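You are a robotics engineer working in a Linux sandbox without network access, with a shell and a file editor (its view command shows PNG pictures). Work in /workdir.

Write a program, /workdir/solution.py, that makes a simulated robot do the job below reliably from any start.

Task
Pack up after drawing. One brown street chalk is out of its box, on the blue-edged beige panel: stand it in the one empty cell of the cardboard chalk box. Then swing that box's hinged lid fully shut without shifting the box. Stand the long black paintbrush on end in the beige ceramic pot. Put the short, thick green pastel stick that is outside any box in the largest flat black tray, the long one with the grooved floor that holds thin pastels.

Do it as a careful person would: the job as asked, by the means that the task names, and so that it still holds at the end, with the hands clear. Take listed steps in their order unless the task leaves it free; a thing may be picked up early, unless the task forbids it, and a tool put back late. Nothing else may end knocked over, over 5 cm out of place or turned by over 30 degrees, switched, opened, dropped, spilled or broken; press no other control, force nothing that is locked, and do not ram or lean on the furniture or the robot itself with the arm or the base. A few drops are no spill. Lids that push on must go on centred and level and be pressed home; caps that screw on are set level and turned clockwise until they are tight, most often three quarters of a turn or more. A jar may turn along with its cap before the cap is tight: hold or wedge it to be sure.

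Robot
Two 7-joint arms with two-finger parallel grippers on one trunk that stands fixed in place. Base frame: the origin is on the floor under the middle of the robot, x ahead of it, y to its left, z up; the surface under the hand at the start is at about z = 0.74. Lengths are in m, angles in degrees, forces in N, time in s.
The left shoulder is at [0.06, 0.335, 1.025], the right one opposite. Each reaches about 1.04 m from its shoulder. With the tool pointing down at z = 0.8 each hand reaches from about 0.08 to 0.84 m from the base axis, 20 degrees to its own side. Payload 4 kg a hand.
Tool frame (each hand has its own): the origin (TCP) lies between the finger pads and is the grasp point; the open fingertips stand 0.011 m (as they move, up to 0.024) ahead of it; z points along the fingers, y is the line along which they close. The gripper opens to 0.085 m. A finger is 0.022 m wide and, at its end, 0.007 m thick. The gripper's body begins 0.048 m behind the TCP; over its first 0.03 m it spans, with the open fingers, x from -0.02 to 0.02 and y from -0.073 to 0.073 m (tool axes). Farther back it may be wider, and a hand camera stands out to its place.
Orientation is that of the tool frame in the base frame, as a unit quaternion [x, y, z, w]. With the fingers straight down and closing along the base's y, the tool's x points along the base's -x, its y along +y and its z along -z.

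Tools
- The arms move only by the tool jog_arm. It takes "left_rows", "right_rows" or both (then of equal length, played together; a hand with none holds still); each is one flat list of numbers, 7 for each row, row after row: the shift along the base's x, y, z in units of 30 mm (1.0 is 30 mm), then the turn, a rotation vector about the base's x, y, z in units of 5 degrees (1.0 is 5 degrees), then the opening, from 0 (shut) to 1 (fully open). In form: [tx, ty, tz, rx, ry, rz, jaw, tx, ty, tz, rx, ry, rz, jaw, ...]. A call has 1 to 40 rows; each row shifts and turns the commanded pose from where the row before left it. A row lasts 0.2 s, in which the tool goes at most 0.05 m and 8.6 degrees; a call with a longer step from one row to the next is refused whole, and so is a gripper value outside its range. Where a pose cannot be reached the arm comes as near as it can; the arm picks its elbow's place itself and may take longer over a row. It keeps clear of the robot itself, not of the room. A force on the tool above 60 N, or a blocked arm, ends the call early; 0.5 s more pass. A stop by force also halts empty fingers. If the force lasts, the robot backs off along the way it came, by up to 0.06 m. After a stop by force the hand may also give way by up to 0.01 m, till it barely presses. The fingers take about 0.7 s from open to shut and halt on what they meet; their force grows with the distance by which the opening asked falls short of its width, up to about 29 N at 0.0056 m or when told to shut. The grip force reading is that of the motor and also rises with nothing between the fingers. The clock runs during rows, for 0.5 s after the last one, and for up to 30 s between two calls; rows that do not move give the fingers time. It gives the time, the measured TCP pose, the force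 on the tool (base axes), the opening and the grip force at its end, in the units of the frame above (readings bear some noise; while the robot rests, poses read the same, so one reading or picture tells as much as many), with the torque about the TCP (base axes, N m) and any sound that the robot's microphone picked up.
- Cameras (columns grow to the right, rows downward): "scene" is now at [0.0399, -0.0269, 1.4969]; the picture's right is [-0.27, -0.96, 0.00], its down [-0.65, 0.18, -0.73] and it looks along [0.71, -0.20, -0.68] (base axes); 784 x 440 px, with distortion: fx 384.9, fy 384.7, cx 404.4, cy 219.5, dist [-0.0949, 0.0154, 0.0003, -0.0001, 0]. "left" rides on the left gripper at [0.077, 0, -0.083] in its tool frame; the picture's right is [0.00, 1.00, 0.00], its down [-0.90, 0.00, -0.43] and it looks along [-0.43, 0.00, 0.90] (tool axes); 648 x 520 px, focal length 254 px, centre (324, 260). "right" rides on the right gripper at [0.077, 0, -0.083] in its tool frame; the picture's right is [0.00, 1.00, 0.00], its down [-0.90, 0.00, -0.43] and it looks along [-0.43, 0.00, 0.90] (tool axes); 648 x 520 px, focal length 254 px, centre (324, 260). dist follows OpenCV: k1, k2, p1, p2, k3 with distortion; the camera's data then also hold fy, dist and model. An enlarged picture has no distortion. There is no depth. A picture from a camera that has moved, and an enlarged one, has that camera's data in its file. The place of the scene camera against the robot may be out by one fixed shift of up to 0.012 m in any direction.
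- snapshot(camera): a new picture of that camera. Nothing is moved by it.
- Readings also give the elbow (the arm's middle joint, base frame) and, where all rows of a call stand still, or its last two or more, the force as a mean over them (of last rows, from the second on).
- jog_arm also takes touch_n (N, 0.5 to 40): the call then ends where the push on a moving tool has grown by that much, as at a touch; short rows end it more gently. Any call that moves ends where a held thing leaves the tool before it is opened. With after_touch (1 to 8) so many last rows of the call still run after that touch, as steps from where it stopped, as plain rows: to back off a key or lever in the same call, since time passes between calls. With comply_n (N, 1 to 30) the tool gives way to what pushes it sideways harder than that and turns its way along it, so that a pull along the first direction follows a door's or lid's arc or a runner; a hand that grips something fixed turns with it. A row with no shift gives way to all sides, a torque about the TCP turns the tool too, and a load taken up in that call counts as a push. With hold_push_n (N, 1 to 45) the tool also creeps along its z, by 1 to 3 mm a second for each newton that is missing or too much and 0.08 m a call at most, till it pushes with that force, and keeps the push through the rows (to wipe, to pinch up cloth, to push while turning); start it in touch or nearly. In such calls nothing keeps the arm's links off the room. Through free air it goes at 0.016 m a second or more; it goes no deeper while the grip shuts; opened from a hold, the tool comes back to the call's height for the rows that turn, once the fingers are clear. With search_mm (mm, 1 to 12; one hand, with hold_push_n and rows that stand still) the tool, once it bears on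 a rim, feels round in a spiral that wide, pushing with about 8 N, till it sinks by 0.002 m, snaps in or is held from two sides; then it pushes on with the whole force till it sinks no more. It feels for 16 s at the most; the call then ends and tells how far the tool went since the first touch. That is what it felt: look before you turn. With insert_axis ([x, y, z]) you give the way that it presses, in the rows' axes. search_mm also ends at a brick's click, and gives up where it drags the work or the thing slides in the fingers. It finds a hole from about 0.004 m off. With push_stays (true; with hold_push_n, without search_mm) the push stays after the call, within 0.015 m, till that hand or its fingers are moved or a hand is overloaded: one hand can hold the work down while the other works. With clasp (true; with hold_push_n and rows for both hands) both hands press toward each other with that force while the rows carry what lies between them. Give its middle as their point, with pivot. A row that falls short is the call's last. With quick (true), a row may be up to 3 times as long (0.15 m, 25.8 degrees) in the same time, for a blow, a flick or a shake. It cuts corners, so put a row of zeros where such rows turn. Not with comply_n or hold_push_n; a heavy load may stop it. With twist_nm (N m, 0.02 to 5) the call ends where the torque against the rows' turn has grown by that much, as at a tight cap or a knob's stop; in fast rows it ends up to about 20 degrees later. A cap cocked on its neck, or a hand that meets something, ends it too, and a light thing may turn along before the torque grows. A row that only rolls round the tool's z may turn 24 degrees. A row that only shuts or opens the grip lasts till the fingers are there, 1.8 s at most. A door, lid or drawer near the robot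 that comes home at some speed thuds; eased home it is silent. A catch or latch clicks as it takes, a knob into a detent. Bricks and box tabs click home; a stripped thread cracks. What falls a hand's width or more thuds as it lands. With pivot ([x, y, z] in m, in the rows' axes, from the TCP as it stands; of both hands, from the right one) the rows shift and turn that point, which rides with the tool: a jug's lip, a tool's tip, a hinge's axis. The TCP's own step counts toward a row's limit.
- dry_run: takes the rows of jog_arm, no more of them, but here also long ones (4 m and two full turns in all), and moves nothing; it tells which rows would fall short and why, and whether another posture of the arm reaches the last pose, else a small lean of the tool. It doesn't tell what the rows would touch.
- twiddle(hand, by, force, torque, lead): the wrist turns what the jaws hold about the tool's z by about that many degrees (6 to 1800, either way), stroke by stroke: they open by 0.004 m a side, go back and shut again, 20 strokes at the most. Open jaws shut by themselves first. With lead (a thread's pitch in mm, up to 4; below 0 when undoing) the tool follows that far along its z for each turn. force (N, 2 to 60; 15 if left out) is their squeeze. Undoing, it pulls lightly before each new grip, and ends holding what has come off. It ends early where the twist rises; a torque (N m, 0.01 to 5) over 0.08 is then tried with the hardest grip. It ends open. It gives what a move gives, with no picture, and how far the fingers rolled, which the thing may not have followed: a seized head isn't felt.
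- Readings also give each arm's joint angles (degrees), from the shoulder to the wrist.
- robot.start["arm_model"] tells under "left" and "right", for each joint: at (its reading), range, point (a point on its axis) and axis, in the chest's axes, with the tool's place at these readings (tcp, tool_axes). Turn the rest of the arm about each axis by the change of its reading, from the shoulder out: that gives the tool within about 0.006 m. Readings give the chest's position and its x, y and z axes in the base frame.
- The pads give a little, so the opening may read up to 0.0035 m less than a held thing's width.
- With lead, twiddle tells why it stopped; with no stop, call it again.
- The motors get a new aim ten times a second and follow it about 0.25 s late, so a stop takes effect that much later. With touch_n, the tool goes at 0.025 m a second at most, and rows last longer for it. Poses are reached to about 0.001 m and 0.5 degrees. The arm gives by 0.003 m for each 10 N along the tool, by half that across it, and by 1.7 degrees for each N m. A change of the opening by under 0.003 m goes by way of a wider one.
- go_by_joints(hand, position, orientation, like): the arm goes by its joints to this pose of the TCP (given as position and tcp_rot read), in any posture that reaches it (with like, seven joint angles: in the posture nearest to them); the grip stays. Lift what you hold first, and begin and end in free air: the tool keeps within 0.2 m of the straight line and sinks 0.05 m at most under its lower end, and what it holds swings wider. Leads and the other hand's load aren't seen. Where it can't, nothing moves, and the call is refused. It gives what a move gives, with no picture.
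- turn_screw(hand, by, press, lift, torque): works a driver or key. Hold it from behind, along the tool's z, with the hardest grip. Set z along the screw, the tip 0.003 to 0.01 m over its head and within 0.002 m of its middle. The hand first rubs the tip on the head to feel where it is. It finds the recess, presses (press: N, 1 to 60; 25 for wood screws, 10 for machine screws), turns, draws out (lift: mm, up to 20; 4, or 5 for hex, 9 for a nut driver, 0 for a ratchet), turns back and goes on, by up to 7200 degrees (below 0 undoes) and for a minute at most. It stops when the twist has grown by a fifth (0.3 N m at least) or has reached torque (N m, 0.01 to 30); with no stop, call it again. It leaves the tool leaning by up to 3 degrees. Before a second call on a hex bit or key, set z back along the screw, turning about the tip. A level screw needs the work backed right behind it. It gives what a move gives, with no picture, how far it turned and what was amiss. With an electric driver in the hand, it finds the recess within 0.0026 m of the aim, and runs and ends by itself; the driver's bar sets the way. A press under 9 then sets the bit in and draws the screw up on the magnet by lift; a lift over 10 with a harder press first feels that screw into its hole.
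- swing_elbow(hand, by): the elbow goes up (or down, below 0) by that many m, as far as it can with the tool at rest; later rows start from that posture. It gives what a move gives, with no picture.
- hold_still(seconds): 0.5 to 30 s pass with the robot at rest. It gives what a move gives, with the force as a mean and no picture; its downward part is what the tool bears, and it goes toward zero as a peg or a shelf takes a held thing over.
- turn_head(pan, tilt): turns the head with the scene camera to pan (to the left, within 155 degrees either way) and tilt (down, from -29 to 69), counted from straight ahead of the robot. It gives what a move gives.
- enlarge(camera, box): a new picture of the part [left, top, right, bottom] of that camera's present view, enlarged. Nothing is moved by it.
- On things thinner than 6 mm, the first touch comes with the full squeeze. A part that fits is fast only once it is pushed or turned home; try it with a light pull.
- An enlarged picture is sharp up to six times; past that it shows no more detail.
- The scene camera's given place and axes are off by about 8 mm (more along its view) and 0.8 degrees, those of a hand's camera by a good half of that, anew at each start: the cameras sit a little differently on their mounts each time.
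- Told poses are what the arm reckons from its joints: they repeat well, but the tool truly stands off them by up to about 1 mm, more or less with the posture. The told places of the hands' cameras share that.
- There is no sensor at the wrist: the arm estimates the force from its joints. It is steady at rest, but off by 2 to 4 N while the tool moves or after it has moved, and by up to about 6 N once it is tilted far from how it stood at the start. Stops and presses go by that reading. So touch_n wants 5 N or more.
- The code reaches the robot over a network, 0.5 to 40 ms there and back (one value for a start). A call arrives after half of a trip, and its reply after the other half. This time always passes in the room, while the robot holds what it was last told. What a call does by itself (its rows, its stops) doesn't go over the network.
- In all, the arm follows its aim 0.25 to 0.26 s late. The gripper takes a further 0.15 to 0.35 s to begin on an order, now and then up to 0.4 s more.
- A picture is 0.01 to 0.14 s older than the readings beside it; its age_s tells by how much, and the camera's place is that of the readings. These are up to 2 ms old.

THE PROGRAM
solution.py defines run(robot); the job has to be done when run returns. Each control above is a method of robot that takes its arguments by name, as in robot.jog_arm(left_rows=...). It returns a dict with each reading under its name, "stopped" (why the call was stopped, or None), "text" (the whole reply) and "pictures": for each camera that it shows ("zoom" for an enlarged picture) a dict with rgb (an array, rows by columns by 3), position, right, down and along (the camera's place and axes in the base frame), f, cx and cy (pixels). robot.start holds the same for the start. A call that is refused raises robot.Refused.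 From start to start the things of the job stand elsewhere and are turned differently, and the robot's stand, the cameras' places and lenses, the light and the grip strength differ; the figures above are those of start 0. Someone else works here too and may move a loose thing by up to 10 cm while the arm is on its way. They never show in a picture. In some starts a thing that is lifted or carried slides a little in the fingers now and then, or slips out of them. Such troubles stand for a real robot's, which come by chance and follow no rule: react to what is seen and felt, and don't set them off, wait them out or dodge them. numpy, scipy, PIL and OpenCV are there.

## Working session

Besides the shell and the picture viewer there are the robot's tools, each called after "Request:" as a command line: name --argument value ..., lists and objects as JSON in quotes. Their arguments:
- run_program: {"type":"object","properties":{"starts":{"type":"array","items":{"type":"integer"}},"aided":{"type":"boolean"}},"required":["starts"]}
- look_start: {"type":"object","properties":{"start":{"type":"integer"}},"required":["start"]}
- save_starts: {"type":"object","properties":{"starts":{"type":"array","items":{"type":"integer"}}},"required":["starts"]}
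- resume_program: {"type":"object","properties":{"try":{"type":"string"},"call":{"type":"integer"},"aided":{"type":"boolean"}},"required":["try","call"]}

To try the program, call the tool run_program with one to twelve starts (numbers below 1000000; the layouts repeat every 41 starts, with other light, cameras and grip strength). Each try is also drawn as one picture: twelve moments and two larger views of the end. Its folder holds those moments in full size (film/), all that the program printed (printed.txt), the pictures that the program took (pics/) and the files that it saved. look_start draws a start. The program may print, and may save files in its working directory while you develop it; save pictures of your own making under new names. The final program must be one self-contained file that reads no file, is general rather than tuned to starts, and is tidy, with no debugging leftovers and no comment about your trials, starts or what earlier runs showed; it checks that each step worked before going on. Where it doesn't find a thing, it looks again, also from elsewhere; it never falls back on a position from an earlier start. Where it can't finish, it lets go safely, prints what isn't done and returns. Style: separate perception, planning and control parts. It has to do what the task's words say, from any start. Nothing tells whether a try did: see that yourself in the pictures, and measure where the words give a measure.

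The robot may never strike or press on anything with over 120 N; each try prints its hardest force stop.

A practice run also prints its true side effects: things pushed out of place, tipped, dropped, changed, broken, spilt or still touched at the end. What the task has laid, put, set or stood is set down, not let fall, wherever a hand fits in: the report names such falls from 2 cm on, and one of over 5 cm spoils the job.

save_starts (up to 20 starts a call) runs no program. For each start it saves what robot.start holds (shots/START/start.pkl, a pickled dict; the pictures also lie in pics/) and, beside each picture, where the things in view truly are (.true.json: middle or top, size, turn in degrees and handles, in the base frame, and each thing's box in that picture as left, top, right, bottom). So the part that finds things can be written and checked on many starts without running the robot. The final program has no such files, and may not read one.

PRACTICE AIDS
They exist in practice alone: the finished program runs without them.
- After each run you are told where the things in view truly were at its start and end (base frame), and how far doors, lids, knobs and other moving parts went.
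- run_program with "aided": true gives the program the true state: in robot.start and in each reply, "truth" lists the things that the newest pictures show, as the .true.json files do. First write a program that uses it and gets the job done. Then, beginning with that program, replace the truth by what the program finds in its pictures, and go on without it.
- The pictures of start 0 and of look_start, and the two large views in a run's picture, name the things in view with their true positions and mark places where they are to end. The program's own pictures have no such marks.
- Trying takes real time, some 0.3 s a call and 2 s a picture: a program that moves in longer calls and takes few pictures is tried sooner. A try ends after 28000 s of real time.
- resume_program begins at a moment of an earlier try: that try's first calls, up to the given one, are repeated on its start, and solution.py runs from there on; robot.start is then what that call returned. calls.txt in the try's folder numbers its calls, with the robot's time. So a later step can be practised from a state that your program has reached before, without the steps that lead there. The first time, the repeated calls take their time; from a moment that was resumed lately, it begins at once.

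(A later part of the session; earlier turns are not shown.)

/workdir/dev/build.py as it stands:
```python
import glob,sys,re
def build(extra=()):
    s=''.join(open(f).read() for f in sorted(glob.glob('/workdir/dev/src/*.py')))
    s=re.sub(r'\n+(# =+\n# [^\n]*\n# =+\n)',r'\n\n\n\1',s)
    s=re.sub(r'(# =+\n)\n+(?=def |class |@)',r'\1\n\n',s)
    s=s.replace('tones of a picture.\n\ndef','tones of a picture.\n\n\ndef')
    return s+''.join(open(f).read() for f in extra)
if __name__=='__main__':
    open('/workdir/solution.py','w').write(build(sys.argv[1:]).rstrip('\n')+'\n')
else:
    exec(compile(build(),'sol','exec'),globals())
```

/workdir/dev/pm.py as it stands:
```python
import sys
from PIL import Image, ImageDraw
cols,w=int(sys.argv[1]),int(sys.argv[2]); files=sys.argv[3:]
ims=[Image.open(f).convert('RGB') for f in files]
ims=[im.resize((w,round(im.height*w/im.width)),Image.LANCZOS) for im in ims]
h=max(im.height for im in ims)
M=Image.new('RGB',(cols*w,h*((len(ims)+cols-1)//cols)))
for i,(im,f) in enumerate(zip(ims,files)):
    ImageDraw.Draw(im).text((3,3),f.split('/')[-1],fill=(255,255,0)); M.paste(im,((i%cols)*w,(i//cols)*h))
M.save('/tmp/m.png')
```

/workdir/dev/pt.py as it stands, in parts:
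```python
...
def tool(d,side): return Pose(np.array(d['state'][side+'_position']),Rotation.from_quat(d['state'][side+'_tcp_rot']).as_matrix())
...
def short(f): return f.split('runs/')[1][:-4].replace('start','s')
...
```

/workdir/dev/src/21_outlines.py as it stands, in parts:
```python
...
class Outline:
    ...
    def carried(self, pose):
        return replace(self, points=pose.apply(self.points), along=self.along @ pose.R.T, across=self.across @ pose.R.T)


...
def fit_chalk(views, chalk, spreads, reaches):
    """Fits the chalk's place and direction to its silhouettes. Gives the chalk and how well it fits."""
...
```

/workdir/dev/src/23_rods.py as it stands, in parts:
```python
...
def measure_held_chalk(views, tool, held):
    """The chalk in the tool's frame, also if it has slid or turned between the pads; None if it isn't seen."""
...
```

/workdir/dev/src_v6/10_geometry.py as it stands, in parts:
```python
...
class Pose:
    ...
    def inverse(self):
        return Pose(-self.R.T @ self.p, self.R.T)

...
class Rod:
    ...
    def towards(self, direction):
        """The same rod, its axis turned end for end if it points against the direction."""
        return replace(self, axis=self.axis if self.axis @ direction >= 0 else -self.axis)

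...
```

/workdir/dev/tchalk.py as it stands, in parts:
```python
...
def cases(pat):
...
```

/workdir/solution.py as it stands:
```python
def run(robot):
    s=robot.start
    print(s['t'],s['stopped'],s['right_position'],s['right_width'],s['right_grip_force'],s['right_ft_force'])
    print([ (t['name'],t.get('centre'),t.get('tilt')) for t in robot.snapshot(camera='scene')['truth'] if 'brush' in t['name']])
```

Request:
resume_program --try "066_start429" --call 157 --aided true

```text
start 429: the program ran to its end; ended at 315 s after 1 calls; force stops 0; side effects: none; picture: runs/068_start429/film.png
truly, at the start (base frame, m): street chalk middle [0.969, 0.212, 0.761], turned -135.0 degrees; empty cell of the chalk box top [0.641, 0.178, 0.743], turned -135.0 degrees; chalk box lid middle [0.7, 0.078, 0.875], turned to 101.0 degrees (shut 0.0, open 112.0); bristle brush middle [0.508, -0.028, 0.746], turned 30.0 degrees; pencil pot middle [0.972, -0.184, 0.788], turned 46.0 degrees; soft half stick middle [0.503, 0.091, 0.747], turned 116.0 degrees; electric pencil sharpener middle [0.601, -0.297, 0.801], turned -135.0 degrees; shavings tray middle [0.592, -0.288, 0.765], turned -135.0 degrees; soft half stick middle [0.686, -0.233, 0.747], turned -135.0 degrees; sanding paddle middle [0.659, -0.037, 0.743], turned -132.0 degrees; street chalk middle [0.639, 0.056, 0.778], turned -149.0 degrees; street chalk middle [0.619, 0.076, 0.778], turned -149.0 degrees
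truly, at the end (base frame, m): street chalk middle [0.64, 0.178, 0.778], turned -68.0 degrees; empty cell of the chalk box top [0.641, 0.178, 0.743], turned -135.0 degrees; chalk box lid middle [0.649, 0.129, 0.816], turned to -0.0 degrees (shut 0.0, open 112.0); bristle brush middle [1.0, -0.178, 0.854], turned 5.0 degrees; pencil pot middle [0.972, -0.184, 0.788], turned 46.0 degrees; soft half stick middle [0.503, 0.091, 0.747], turned 116.0 degrees; water bowl middle [0.799, -0.155, 0.771], turned -135.0 degrees; eraser middle [0.873, -0.046, 0.746], turned -65.0 degrees; square pastel middle [1.093, -0.195, 0.757], turned -44.0 degrees; square pastel middle [1.107, -0.181, 0.757], turned -45.0 degrees; square pastel middle [1.12, -0.166, 0.757], turned -44.0 degrees; hard pastel middle [0.874, -0.408, 0.757], turned 132.0 degrees; square pastel middle [1.072, -0.342, 0.757], turned -45.0 degrees; square pastel middle [1.055, -0.358, 0.757], turned -44.0 degrees; square pastel middle [1.125, -0.226, 0.757], turned -43.0 degrees; square pastel middle [1.038, -0.375, 0.757], turned -45.0 degrees
truly, parts that move: chalk box lid turns from 0 (shut) to 112 (open) degrees: 101 at the start, -0 to 101 on the way, -0 at the end; fixative spray trigger turns from 0 (shut) to 20 (open) degrees: -0 at the start, -0 to -0 on the way, -0 at the end
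314.8 None [0.9067, -0.1947, 0.9081] 0.0244 0.1 [-1.8, -0.2, -2.1]
[('bristle brush', [1.0, -0.178, 0.854], 84)]
```

```bash
cd /workdir/runs/066_start429; python3 - <<E
L=[l.split() for l in open('calls.txt')]
print(' '.join(f"{l[0]}{l[3][:3]}{float(l[1])-float(p[1]):.1f}" for p,l in zip(L[85:125],L[86:126])))
E
ls pics | grep png | tail -42 | head -14 | tr '\n' ' '; python3 /workdir/dev/pm.py 3 430 pics/133_right.png pics/137_right.png pics/140_right.png pics/154_zoom.png pics/167_right.png pics/171_right.png
```

```text
87sna0.0 88enl1.0 89sna0.2 90enl0.4 91sna0.1 92enl3.7 93enl1.0 94go_4.6 95jog2.0 96hol1.0 97sna0.1 98jog4.9 99go_2.5 100jog1.2 101hol1.0 102enl0.1 103enl0.2 104jog3.8 105jog2.2 106go_3.9 107jog2.0 108hol1.1 109sna0.0 110jog2.5 111hol1.0 112sna0.1 113jog3.2 114hol1.0 115sna0.1 116jog3.1 117jog1.2 118jog1.2 119jog1.7 120jog2.3 121go_3.4 122sna0.1 123enl1.0 124sna0.0 125enl0.4 126sna0.1
109_scene.png 110_zoom.png 111_scene.png 112_zoom.png 113_scene.png 114_zoom.png 115_zoom.png 120_right.png 125_zoom.png 126_zoom.png 133_right.png 137_right.png 140_right.png 148_scene.png 
```

View /tmp/m.png

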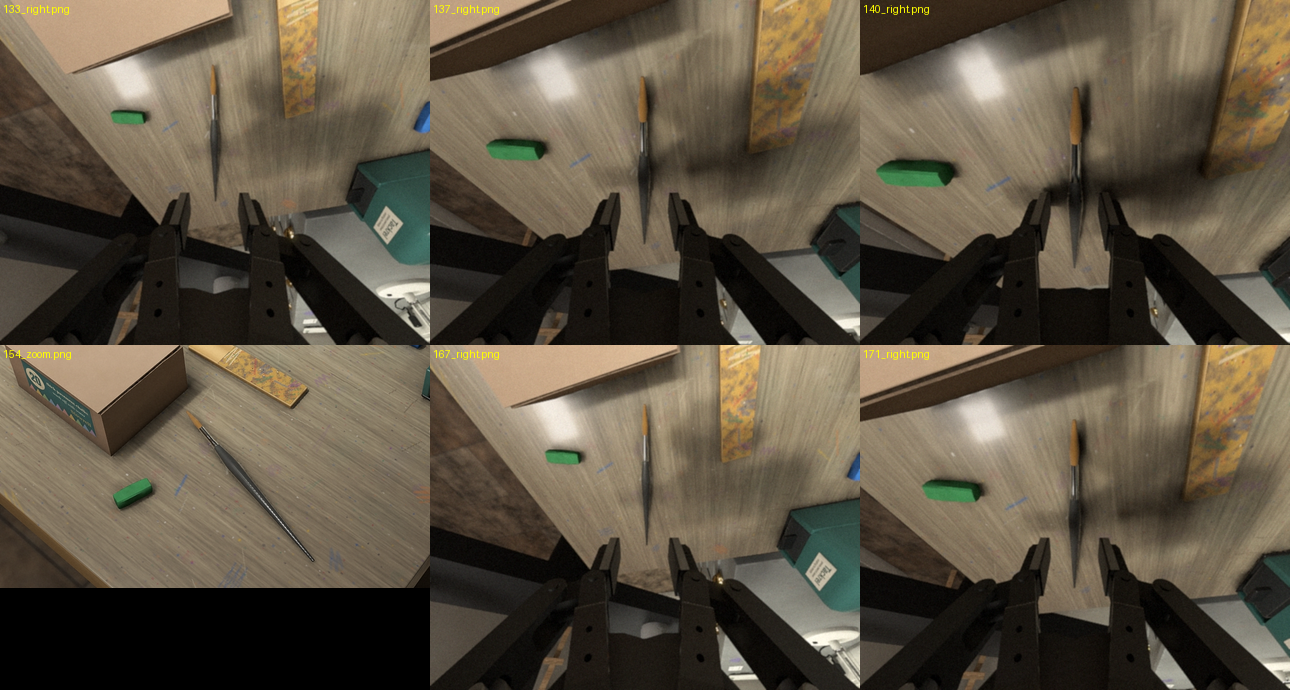

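```bash
cd /workdir/runs/066_start427/pics; ls *right.png | tr '\n' ' '; python3 /workdir/dev/pm.py 5 260 $(ls *right.png | sed -n 3,22p)
```

```text
000_right.png 120_right.png 134_right.png 137_right.png 160_right.png 167_right.png 170_right.png 174_right.png 181_right.png 188_right.png 191_right.png 194_right.png 202_right.png 223_right.png 229_right.png 234_right.png 237_right.png 240_right.png 250_right.png 273_right.png 276_right.png 279_right.png 308_right.png 311_right.png 314_right.png 
```

View /tmp/m.png

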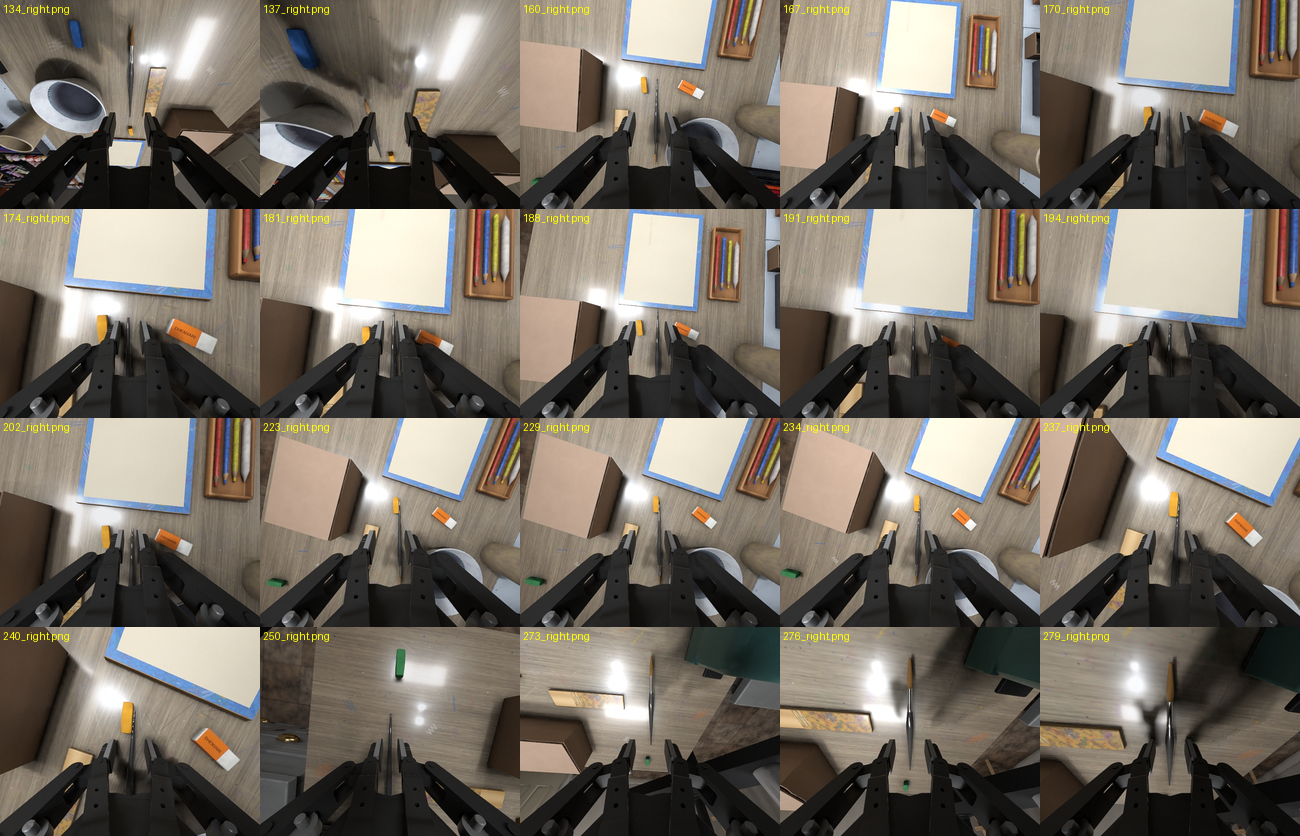

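```bash
cd /workdir/dev; python3 build.py; awk 'length>120' ../solution.py; cat > tchalk4.py <<'E'
from tchalk import *
down=lambda r:r.towards(UP).at(-r.length/2); w=0
for f,d,near,far,chalk,t,box in itertools.chain(cases('067*'),cases('04[24]*')):
    c,sh=fit_chalk([near,far],chalk,[0.005]*3+[6]*3,(0.008,*REACHES)); tl=tool(d,'left')
    m=measure_held_chalk([near,far],tl,chalk.carried(tl.inverse())).carried(tl); e=np.linalg.norm(down(m)-down(c))*1000; w=max(w,e)
    if e>0.5: print(short(f),(down(m)-down(c))*1000)
print('worst',w)
E
OMP_NUM_THREADS=1 python3 tchalk4.py; cp ../solution.py solution_v7.py; grep -c "Spy\|pickle" ../solution.py
```

```text
044_s227/22_chalk_at_box_leftZ [-0.4726 -0.0747  0.1829]
worst 0.5122084638936482
0
```

Request:
run_program --starts '[434,435,436,437,438,439,440,441,442,443,444,445]'

```text
start 434: the program ran to its end; ended at 351 s after 170 calls; force stops 0; side effects: none; picture: runs/069_start434/film.png
truly, at the start (base frame, m): street chalk middle [0.969, 0.212, 0.761], turned -135.0 degrees; empty cell of the chalk box top [0.641, 0.178, 0.743], turned -135.0 degrees; chalk box lid middle [0.7, 0.078, 0.875], turned to 101.0 degrees (shut 0.0, open 112.0); bristle brush middle [0.543, -0.097, 0.746], turned 136.0 degrees; pencil pot middle [0.964, -0.131, 0.788], turned -40.0 degrees; soft half stick middle [0.508, 0.117, 0.747], turned 28.0 degrees; slotted pastel tray top [0.938, -0.541, 0.752], turned -135.0 degrees; street chalk middle [0.6, 0.137, 0.778], turned -149.0 degrees; electric pencil sharpener middle [0.601, -0.297, 0.801], turned -135.0 degrees; street chalk middle [0.579, 0.116, 0.778], turned -149.0 degrees; street chalk middle [0.621, 0.157, 0.778], turned -149.0 degrees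; street chalk middle [0.662, 0.199, 0.778], turned -149.0 degrees; street chalk middle [0.62, 0.117, 0.778], turned -149.0 degrees; street chalk middle [0.599, 0.096, 0.778], turned -149.0 degrees; street chalk middle [0.641, 0.137, 0.778], turned -149.0 degrees; street chalk middle [0.661, 0.158, 0.778], turned -149.0 degrees
truly, at the end (base frame, m): street chalk middle [0.64, 0.177, 0.778], turned -74.0 degrees; chalk box lid middle [0.649, 0.129, 0.816], turned to -0.0 degrees (shut 0.0, open 112.0); bristle brush middle [0.992, -0.124, 0.854], turned 13.0 degrees; pencil pot middle [0.964, -0.131, 0.788], turned -40.0 degrees; soft half stick middle [0.822, -0.43, 0.759], turned 30.0 degrees; slotted pastel tray top [0.938, -0.541, 0.752], turned -135.0 degrees
truly, parts that move: chalk box lid turns from 0 (shut) to 112 (open) degrees: 101 at the start, -0 to 101.1 on the way, -0 at the end; fixative spray trigger turns from 0 (shut) to 20 (open) degrees: -0 at the start, -0 to -0 on the way, -0 at the end

start 435: the program ran to its end; ended at 341 s after 165 calls; force stops 0; side effects: none; picture: runs/069_start435/film.png
truly, at the start (base frame, m): street chalk middle [0.969, 0.212, 0.761], turned -135.0 degrees; empty cell of the chalk box top [0.641, 0.178, 0.743], turned -135.0 degrees; chalk box lid middle [0.7, 0.078, 0.875], turned to 101.0 degrees (shut 0.0, open 112.0); bristle brush middle [0.679, -0.099, 0.746], turned -132.0 degrees; pencil pot middle [0.949, -0.184, 0.788], turned 41.0 degrees; soft half stick middle [0.59, -0.005, 0.747], turned -99.0 degrees; slotted pastel tray top [0.938, -0.541, 0.752], turned -135.0 degrees; electric pencil sharpener middle [0.601, -0.297, 0.801], turned -135.0 degrees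; shavings tray middle [0.592, -0.288, 0.765], turned -135.0 degrees; street chalk middle [0.579, 0.116, 0.778], turned -149.0 degrees; street chalk middle [0.639, 0.056, 0.778], turned -149.0 degrees; street chalk middle [0.619, 0.076, 0.778], turned -149.0 degrees; street chalk middle [0.599, 0.096, 0.778], turned -149.0 degrees; sanding paddle middle [0.659, -0.037, 0.743], turned -132.0 degrees
truly, at the end (base frame, m): street chalk middle [0.642, 0.179, 0.778], turned -83.0 degrees; chalk box lid middle [0.649, 0.129, 0.816], turned to -0.0 degrees (shut 0.0, open 112.0); bristle brush middle [0.976, -0.176, 0.839], turned 18.0 degrees; pencil pot middle [0.949, -0.184, 0.788], turned 41.0 degrees; soft half stick middle [0.82, -0.427, 0.759], turned -150.0 degrees; slotted pastel tray top [0.938, -0.541, 0.752], turned -135.0 degrees
truly, parts that move: chalk box lid turns from 0 (shut) to 112 (open) degrees: 101 at the start, -0 to 101.1 on the way, -0 at the end; fixative spray trigger turns from 0 (shut) to 20 (open) degrees: -0 at the start, -0 to -0 on the way, -0 at the end

start 436: the program ran to its end; ended at 347 s after 169 calls; force stops 0; side effects: none; picture: runs/069_start436/film.png
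truly, at the start (base frame, m): street chalk middle [0.969, 0.141, 0.761], turned -135.0 degrees; empty cell of the chalk box top [0.641, 0.107, 0.743], turned -135.0 degrees; chalk box lid middle [0.7, 0.008, 0.875], turned to 101.0 degrees (shut 0.0, open 112.0); bristle brush middle [0.679, -0.17, 0.746], turned -132.0 degrees; pencil pot middle [0.972, -0.368, 0.788], turned 18.0 degrees; soft half stick middle [0.436, -0.13, 0.747], turned 80.0 degrees; slotted pastel tray top [0.938, -0.612, 0.752], turned -135.0 degrees; electric pencil sharpener middle [0.601, -0.368, 0.801], turned -135.0 degrees; shavings tray middle [0.592, -0.359, 0.765], turned -135.0 degrees; street chalk middle [0.579, 0.045, 0.778], turned -149.0 degrees
truly, at the end (base frame, m): street chalk middle [0.641, 0.106, 0.778], turned -80.0 degrees; empty cell of the chalk box top [0.641, 0.107, 0.743], turned -135.0 degrees; chalk box lid middle [0.649, 0.058, 0.816], turned to -0.0 degrees (shut 0.0, open 112.0); bristle brush middle [1.001, -0.369, 0.853], turned -4.0 degrees; pencil pot middle [0.972, -0.368, 0.788], turned 18.0 degrees; soft half stick middle [0.82, -0.497, 0.759], turned 15.0 degrees; slotted pastel tray top [0.938, -0.612, 0.752], turned -136.0 degrees
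truly, parts that move: chalk box lid turns from 0 (shut) to 112 (open) degrees: 101 at the start, -0 to 101.1 on the way, -0 at the end; fixative spray trigger turns from 0 (shut) to 20 (open) degrees: -0 at the start, -0 to -0 on the way, -0 at the end

start 437: the program ran to its end; ended at 337 s after 160 calls; force stops 0; side effects: none; picture: runs/069_start437/film.png
truly, at the start (base frame, m): street chalk middle [0.969, 0.212, 0.761], turned -135.0 degrees; empty cell of the chalk box top [0.641, 0.178, 0.743], turned -135.0 degrees; chalk box lid middle [0.7, 0.078, 0.875], turned to 101.0 degrees (shut 0.0, open 112.0); bristle brush middle [0.679, -0.099, 0.746], turned -132.0 degrees; pencil pot middle [0.973, -0.175, 0.788], turned -62.0 degrees; soft half stick middle [0.559, 0.033, 0.747], turned -3.0 degrees; slotted pastel tray top [0.938, -0.541, 0.752], turned -135.0 degrees; electric pencil sharpener middle [0.601, -0.297, 0.801], turned -135.0 degrees; street chalk middle [0.579, 0.116, 0.778], turned -149.0 degrees; street chalk middle [0.6, 0.136, 0.778], turned -149.0 degrees; street chalk middle [0.599, 0.096, 0.778], turned -149.0 degrees; street chalk middle [0.621, 0.157, 0.778], turned -149.0 degrees; street chalk middle [0.62, 0.116, 0.778], turned -149.0 degrees; street chalk middle [0.641, 0.137, 0.778], turned -149.0 degrees; street chalk middle [0.619, 0.076, 0.778], turned -149.0 degrees; shavings tray middle [0.592, -0.288, 0.765], turned -135.0 degrees
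truly, at the end (base frame, m): street chalk middle [0.64, 0.178, 0.778], turned -84.0 degrees; chalk box lid middle [0.649, 0.129, 0.816], turned to -0.0 degrees (shut 0.0, open 112.0); bristle brush middle [1.001, -0.171, 0.854], turned 1.0 degrees; pencil pot middle [0.973, -0.175, 0.788], turned -62.0 degrees; soft half stick middle [0.825, -0.429, 0.759], turned 1.0 degrees; slotted pastel tray top [0.938, -0.541, 0.752], turned -136.0 degrees
truly, parts that move: chalk box lid turns from 0 (shut) to 112 (open) degrees: 101 at the start, -0 to 101 on the way, -0 at the end; fixative spray trigger turns from 0 (shut) to 20 (open) degrees: -0 at the start, -0 to -0 on the way, -0 at the end

start 438: the program ran to its end; ended at 432 s after 216 calls; force stops 0; side effects: none; picture: runs/069_start438/film.png
truly, at the start (base frame, m): street chalk middle [1.004, 0.177, 0.761], turned -135.0 degrees; empty cell of the chalk box top [0.677, 0.143, 0.743], turned -135.0 degrees; chalk box lid middle [0.735, 0.043, 0.875], turned to 101.0 degrees (shut 0.0, open 112.0); bristle brush middle [0.689, -0.153, 0.746], turned -136.0 degrees; pencil pot middle [0.952, -0.266, 0.788], turned -105.0 degrees; soft half stick middle [0.612, -0.138, 0.747], turned 134.0 degrees; electric pencil sharpener middle [0.636, -0.332, 0.801], turned -135.0 degrees; shavings tray middle [0.627, -0.323, 0.765], turned -135.0 degrees; street chalk middle [0.654, 0.041, 0.778], turned -149.0 degrees; street chalk middle [0.634, 0.06, 0.778], turned -149.0 degrees; street chalk middle [0.674, 0.021, 0.778], turned -149.0 degrees; street chalk middle [0.614, 0.08, 0.778], turned -149.0 degrees; sanding paddle middle [0.694, -0.072, 0.743], turned -132.0 degrees
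truly, at the end (base frame, m): street chalk middle [0.676, 0.143, 0.778], turned -80.0 degrees; chalk box lid middle [0.685, 0.093, 0.816], turned to -0.0 degrees (shut 0.0, open 112.0); bristle brush middle [0.981, -0.264, 0.854], turned -19.0 degrees; pencil pot middle [0.952, -0.266, 0.788], turned -105.0 degrees; soft half stick middle [0.859, -0.463, 0.759], turned 166.0 degrees; slotted pastel tray top [0.974, -0.576, 0.752], turned -135.0 degrees
truly, parts that move: chalk box lid turns from 0 (shut) to 112 (open) degrees: 101 at the start, -0 to 101 on the way, -0 at the end; fixative spray trigger turns from 0 (shut) to 20 (open) degrees: -0 at the start, -0 to -0 on the way, -0 at the end
stand the brush in the pot: the brush is no longer where it was seen

start 439: the program ran to its end; ended at 331 s after 162 calls; force stops 0; side effects: none; picture: runs/069_start439/film.png
truly, at the start (base frame, m): street chalk middle [0.969, 0.212, 0.761], turned -135.0 degrees; empty cell of the chalk box top [0.641, 0.178, 0.743], turned -135.0 degrees; chalk box lid middle [0.7, 0.078, 0.875], turned to 101.0 degrees (shut 0.0, open 112.0); bristle brush middle [0.679, -0.099, 0.746], turned -132.0 degrees; pencil pot middle [0.962, -0.237, 0.788], turned 138.0 degrees; soft half stick middle [0.527, 0.076, 0.747], turned 96.0 degrees; slotted pastel tray top [0.938, -0.541, 0.752], turned -135.0 degrees; street chalk middle [0.579, 0.116, 0.778], turned -149.0 degrees; street chalk middle [0.6, 0.137, 0.778], turned -149.0 degrees; street chalk middle [0.599, 0.096, 0.778], turned -149.0 degrees; street chalk middle [0.621, 0.157, 0.778], turned -149.0 degrees; street chalk middle [0.62, 0.117, 0.778], turned -149.0 degrees; street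 chalk middle [0.619, 0.076, 0.778], turned -149.0 degrees; street chalk middle [0.641, 0.137, 0.778], turned -149.0 degrees; street chalk middle [0.64, 0.097, 0.779], turned -149.0 degrees; street chalk middle [0.639, 0.056, 0.778], turned -149.0 degrees
truly, at the end (base frame, m): street chalk middle [0.64, 0.178, 0.778], turned -95.0 degrees; chalk box lid middle [0.649, 0.129, 0.816], turned to -0.0 degrees (shut 0.0, open 112.0); bristle brush middle [0.99, -0.236, 0.854], turned 4.0 degrees; pencil pot middle [0.962, -0.237, 0.788], turned 138.0 degrees; soft half stick middle [0.824, -0.428, 0.759], turned 106.0 degrees; slotted pastel tray top [0.938, -0.541, 0.752], turned -135.0 degrees
truly, parts that move: chalk box lid turns from 0 (shut) to 112 (open) degrees: 101 at the start, -0 to 101.1 on the way, -0 at the end; fixative spray trigger turns from 0 (shut) to 20 (open) degrees: -0 at the start, -0 to -0 on the way, -0 at the end

start 440: the program ran to its end; ended at 339 s after 175 calls; force stops 0; side effects: none; picture: runs/069_start440/film.png
truly, at the start (base frame, m): street chalk middle [0.969, 0.212, 0.761], turned -135.0 degrees; empty cell of the chalk box top [0.641, 0.178, 0.743], turned -135.0 degrees; chalk box lid middle [0.7, 0.078, 0.875], turned to 101.0 degrees (shut 0.0, open 112.0); bristle brush middle [0.679, -0.099, 0.746], turned -132.0 degrees; pencil pot middle [0.937, -0.259, 0.788], turned 155.0 degrees; soft half stick middle [0.489, 0.088, 0.747], turned 8.0 degrees; electric pencil sharpener middle [0.601, -0.297, 0.801], turned -135.0 degrees; shavings tray middle [0.592, -0.288, 0.765], turned -135.0 degrees
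truly, at the end (base frame, m): street chalk middle [0.641, 0.179, 0.778], turned -80.0 degrees; chalk box lid middle [0.649, 0.129, 0.816], turned to -0.0 degrees (shut 0.0, open 112.0); bristle brush middle [0.966, -0.257, 0.853], turned 3.0 degrees; pencil pot middle [0.937, -0.259, 0.788], turned 155.0 degrees; soft half stick middle [0.825, -0.429, 0.759], turned 1.0 degrees; slotted pastel tray top [0.938, -0.541, 0.752], turned -135.0 degrees
truly, parts that move: chalk box lid turns from 0 (shut) to 112 (open) degrees: 101 at the start, -0 to 101 on the way, -0 at the end; fixative spray trigger turns from 0 (shut) to 20 (open) degrees: -0 at the start, -0 to -0 on the way, -0 at the end

start 441: the program ran to its end; ended at 344 s after 170 calls; force stops 0; side effects: none; picture: runs/069_start441/film.png
truly, at the start (base frame, m): street chalk middle [0.969, 0.212, 0.761], turned -135.0 degrees; empty cell of the chalk box top [0.641, 0.178, 0.743], turned -135.0 degrees; chalk box lid middle [0.7, 0.078, 0.875], turned to 101.0 degrees (shut 0.0, open 112.0); bristle brush middle [0.679, -0.099, 0.746], turned -132.0 degrees; pencil pot middle [0.961, -0.245, 0.788], turned -120.0 degrees; soft half stick middle [0.513, 0.106, 0.747], turned -95.0 degrees; street chalk middle [0.6, 0.136, 0.778], turned -149.0 degrees; street chalk middle [0.579, 0.116, 0.778], turned -149.0 degrees; street chalk middle [0.621, 0.157, 0.778], turned -149.0 degrees; street chalk middle [0.662, 0.199, 0.778], turned -149.0 degrees; street chalk middle [0.62, 0.116, 0.778], turned -149.0 degrees; street chalk middle [0.599, 0.096, 0.778], turned -149.0 degrees; street chalk middle [0.641, 0.137, 0.778], turned -149.0 degrees; street chalk middle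 [0.661, 0.158, 0.778], turned -149.0 degrees; street chalk middle [0.682, 0.179, 0.778], turned -149.0 degrees; street chalk middle [0.64, 0.097, 0.779], turned -149.0 degrees
truly, at the end (base frame, m): street chalk middle [0.64, 0.177, 0.778], turned -72.0 degrees; chalk box lid middle [0.649, 0.129, 0.816], turned to -0.0 degrees (shut 0.0, open 112.0); bristle brush middle [0.989, -0.243, 0.854], turned 4.0 degrees; pencil pot middle [0.961, -0.245, 0.788], turned -120.0 degrees; soft half stick middle [0.823, -0.427, 0.759], turned -90.0 degrees; slotted pastel tray top [0.938, -0.541, 0.752], turned -136.0 degrees
truly, parts that move: chalk box lid turns from 0 (shut) to 112 (open) degrees: 101 at the start, -0 to 101.1 on the way, -0 at the end; fixative spray trigger turns from 0 (shut) to 20 (open) degrees: -0 at the start, -0 to -0 on the way, -0 at the end

start 442: the program ran to its end; ended at 345 s after 162 calls; force stops 0; side effects: none; picture: runs/069_start442/film.png
truly, at the start (base frame, m): street chalk middle [0.969, 0.212, 0.761], turned -135.0 degrees; empty cell of the chalk box top [0.641, 0.178, 0.743], turned -135.0 degrees; chalk box lid middle [0.7, 0.078, 0.875], turned to 101.0 degrees (shut 0.0, open 112.0); bristle brush middle [0.679, -0.099, 0.746], turned -132.0 degrees; pencil pot middle [0.978, -0.191, 0.788], turned -129.0 degrees; soft half stick middle [0.438, 0.015, 0.747], turned -13.0 degrees; slotted pastel tray top [0.938, -0.541, 0.752], turned -135.0 degrees; electric pencil sharpener middle [0.601, -0.297, 0.801], turned -135.0 degrees; shavings tray middle [0.592, -0.288, 0.765], turned -135.0 degrees; street chalk middle [0.579, 0.116, 0.778], turned -149.0 degrees; street chalk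 middle [0.599, 0.096, 0.778], turned -149.0 degrees; street chalk middle [0.6, 0.137, 0.778], turned -149.0 degrees
truly, at the end (base frame, m): street chalk middle [0.642, 0.179, 0.778], turned -84.0 degrees; chalk box lid middle [0.649, 0.129, 0.816], turned to -0.0 degrees (shut 0.0, open 112.0); bristle brush middle [1.006, -0.185, 0.853], turned 16.0 degrees; pencil pot middle [0.978, -0.191, 0.788], turned -129.0 degrees; soft half stick middle [0.822, -0.427, 0.759], turned -149.0 degrees; slotted pastel tray top [0.938, -0.541, 0.752], turned -135.0 degrees
truly, parts that move: chalk box lid turns from 0 (shut) to 112 (open) degrees: 101 at the start, -0 to 101 on the way, -0 at the end; fixative spray trigger turns from 0 (shut) to 20 (open) degrees: -0 at the start, -0 to -0 on the way, -0 at the end

start 443: the program ran to its end; ended at 340 s after 167 calls; force stops 0; side effects: none; picture: runs/069_start443/film.png
truly, at the start (base frame, m): street chalk middle [0.969, 0.212, 0.761], turned -135.0 degrees; empty cell of the chalk box top [0.641, 0.178, 0.743], turned -135.0 degrees; chalk box lid middle [0.7, 0.078, 0.875], turned to 101.0 degrees (shut 0.0, open 112.0); bristle brush middle [0.505, -0.122, 0.746], turned -1.0 degrees; pencil pot middle [0.988, -0.281, 0.788], turned 12.0 degrees; soft half stick middle [0.395, -0.004, 0.747], turned -93.0 degrees; slotted pastel tray top [0.938, -0.541, 0.752], turned -135.0 degrees; electric pencil sharpener middle [0.601, -0.297, 0.801], turned -135.0 degrees; shavings tray middle [0.592, -0.288, 0.765], turned -135.0 degrees; street chalk middle [0.579, 0.116, 0.778], turned -149.0 degrees; street chalk middle [0.6, 0.137, 0.778], turned -149.0 degrees; street chalk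 middle [0.599, 0.096, 0.778], turned -149.0 degrees; street chalk middle [0.621, 0.157, 0.778], turned -149.0 degrees; street chalk middle [0.62, 0.117, 0.778], turned -149.0 degrees; street chalk middle [0.619, 0.076, 0.778], turned -149.0 degrees; street chalk middle [0.641, 0.137, 0.778], turned -149.0 degrees
truly, at the end (base frame, m): street chalk middle [0.641, 0.179, 0.778], turned -84.0 degrees; chalk box lid middle [0.649, 0.129, 0.816], turned to -0.0 degrees (shut 0.0, open 112.0); bristle brush middle [1.017, -0.287, 0.853], turned -8.0 degrees; pencil pot middle [0.988, -0.281, 0.788], turned 12.0 degrees; soft half stick middle [0.823, -0.43, 0.759], turned -150.0 degrees; slotted pastel tray top [0.939, -0.541, 0.752], turned -135.0 degrees
truly, parts that move: chalk box lid turns from 0 (shut) to 112 (open) degrees: 101 at the start, -0 to 101.1 on the way, -0 at the end; fixative spray trigger turns from 0 (shut) to 20 (open) degrees: -0 at the start, -0 to -0 on the way, -0 at the end

start 444: the program ran to its end; ended at 329 s after 159 calls; force stops 0; side effects: none; picture: runs/069_start444/film.png
truly, at the start (base frame, m): street chalk middle [0.969, 0.212, 0.761], turned -135.0 degrees; empty cell of the chalk box top [0.641, 0.178, 0.743], turned -135.0 degrees; chalk box lid middle [0.7, 0.078, 0.875], turned to 101.0 degrees (shut 0.0, open 112.0); bristle brush middle [0.607, -0.157, 0.746], turned 49.0 degrees; pencil pot middle [0.938, -0.097, 0.788], turned -135.0 degrees; soft half stick middle [0.506, -0.132, 0.747], turned -158.0 degrees; slotted pastel tray top [0.938, -0.541, 0.752], turned -135.0 degrees; electric pencil sharpener middle [0.601, -0.297, 0.801], turned -135.0 degrees; shavings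 tray middle [0.592, -0.288, 0.765], turned -135.0 degrees; soft half stick middle [0.686, -0.233, 0.747], turned -135.0 degrees; street chalk middle [0.579, 0.116, 0.778], turned -149.0 degrees
truly, at the end (base frame, m): street chalk middle [0.641, 0.177, 0.778], turned -83.0 degrees; chalk box lid middle [0.649, 0.129, 0.816], turned to -0.0 degrees (shut 0.0, open 112.0); bristle brush middle [0.963, -0.083, 0.853], turned 31.0 degrees; pencil pot middle [0.938, -0.097, 0.788], turned -135.0 degrees; soft half stick middle [0.819, -0.429, 0.759], turned -150.0 degrees; slotted pastel tray top [0.938, -0.541, 0.752], turned -135.0 degrees
truly, parts that move: chalk box lid turns from 0 (shut) to 112 (open) degrees: 101 at the start, -0 to 101 on the way, -0 at the end; fixative spray trigger turns from 0 (shut) to 20 (open) degrees: -0 at the start, -0 to -0 on the way, -0 at the end

start 445: the program ran to its end; ended at 466 s after 230 calls; force stops 0; side effects: none; picture: runs/069_start445/film.png
truly, at the start (base frame, m): street chalk middle [0.969, 0.212, 0.761], turned -135.0 degrees; empty cell of the chalk box top [0.641, 0.178, 0.743], turned -135.0 degrees; chalk box lid middle [0.7, 0.078, 0.875], turned to 101.0 degrees (shut 0.0, open 112.0); bristle brush middle [0.679, -0.099, 0.746], turned -132.0 degrees; pencil pot middle [0.977, -0.175, 0.788], turned 28.0 degrees; soft half stick middle [0.495, 0.18, 0.747], turned 13.0 degrees; slotted pastel tray top [0.938, -0.541, 0.752], turned -135.0 degrees; electric pencil sharpener middle [0.601, -0.297, 0.801], turned -135.0 degrees; street chalk middle [0.579, 0.116, 0.778], turned -149.0 degrees; street chalk middle [0.6, 0.137, 0.778], turned -149.0 degrees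; street chalk middle [0.599, 0.096, 0.778], turned -149.0 degrees; street chalk middle [0.621, 0.157, 0.778], turned -149.0 degrees; street chalk middle [0.62, 0.117, 0.778], turned -149.0 degrees; street chalk middle [0.619, 0.076, 0.778], turned -149.0 degrees; shavings tray middle [0.592, -0.288, 0.765], turned -135.0 degrees; street chalk middle [0.641, 0.137, 0.778], turned -149.0 degrees
truly, at the end (base frame, m): street chalk middle [0.641, 0.177, 0.778], turned -83.0 degrees; chalk box lid middle [0.649, 0.129, 0.816], turned to -0.0 degrees (shut 0.0, open 112.0); bristle brush middle [1.006, -0.17, 0.854], turned 8.0 degrees; pencil pot middle [0.977, -0.175, 0.788], turned 28.0 degrees; soft half stick middle [0.824, -0.43, 0.759], turned 15.0 degrees; slotted pastel tray top [0.939, -0.541, 0.752], turned -136.0 degrees
truly, parts that move: chalk box lid turns from 0 (shut) to 112 (open) degrees: 101 at the start, -0 to 101 on the way, -0 at the end; fixative spray trigger turns from 0 (shut) to 20 (open) degrees: -0 at the start, -0 to -0 on the way, -0 at the end
stand the brush in the pot: the brush is no longer where it was seen
```

```bash
cd /workdir/runs/069_start435/pics; ls *zoom.png | tail -14 | tr '\n' ' '; python3 /workdir/dev/pm.py 3 430 $(ls *zoom.png | tail -11 | head -5) $(ls *zoom.png | tail -1)
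```

```text
118_zoom.png 120_zoom.png 121_zoom.png 131_zoom.png 132_zoom.png 153_zoom.png 154_zoom.png 164_zoom.png 166_zoom.png 168_zoom.png 169_zoom.png 170_zoom.png 171_zoom.png 195_zoom.png 
```

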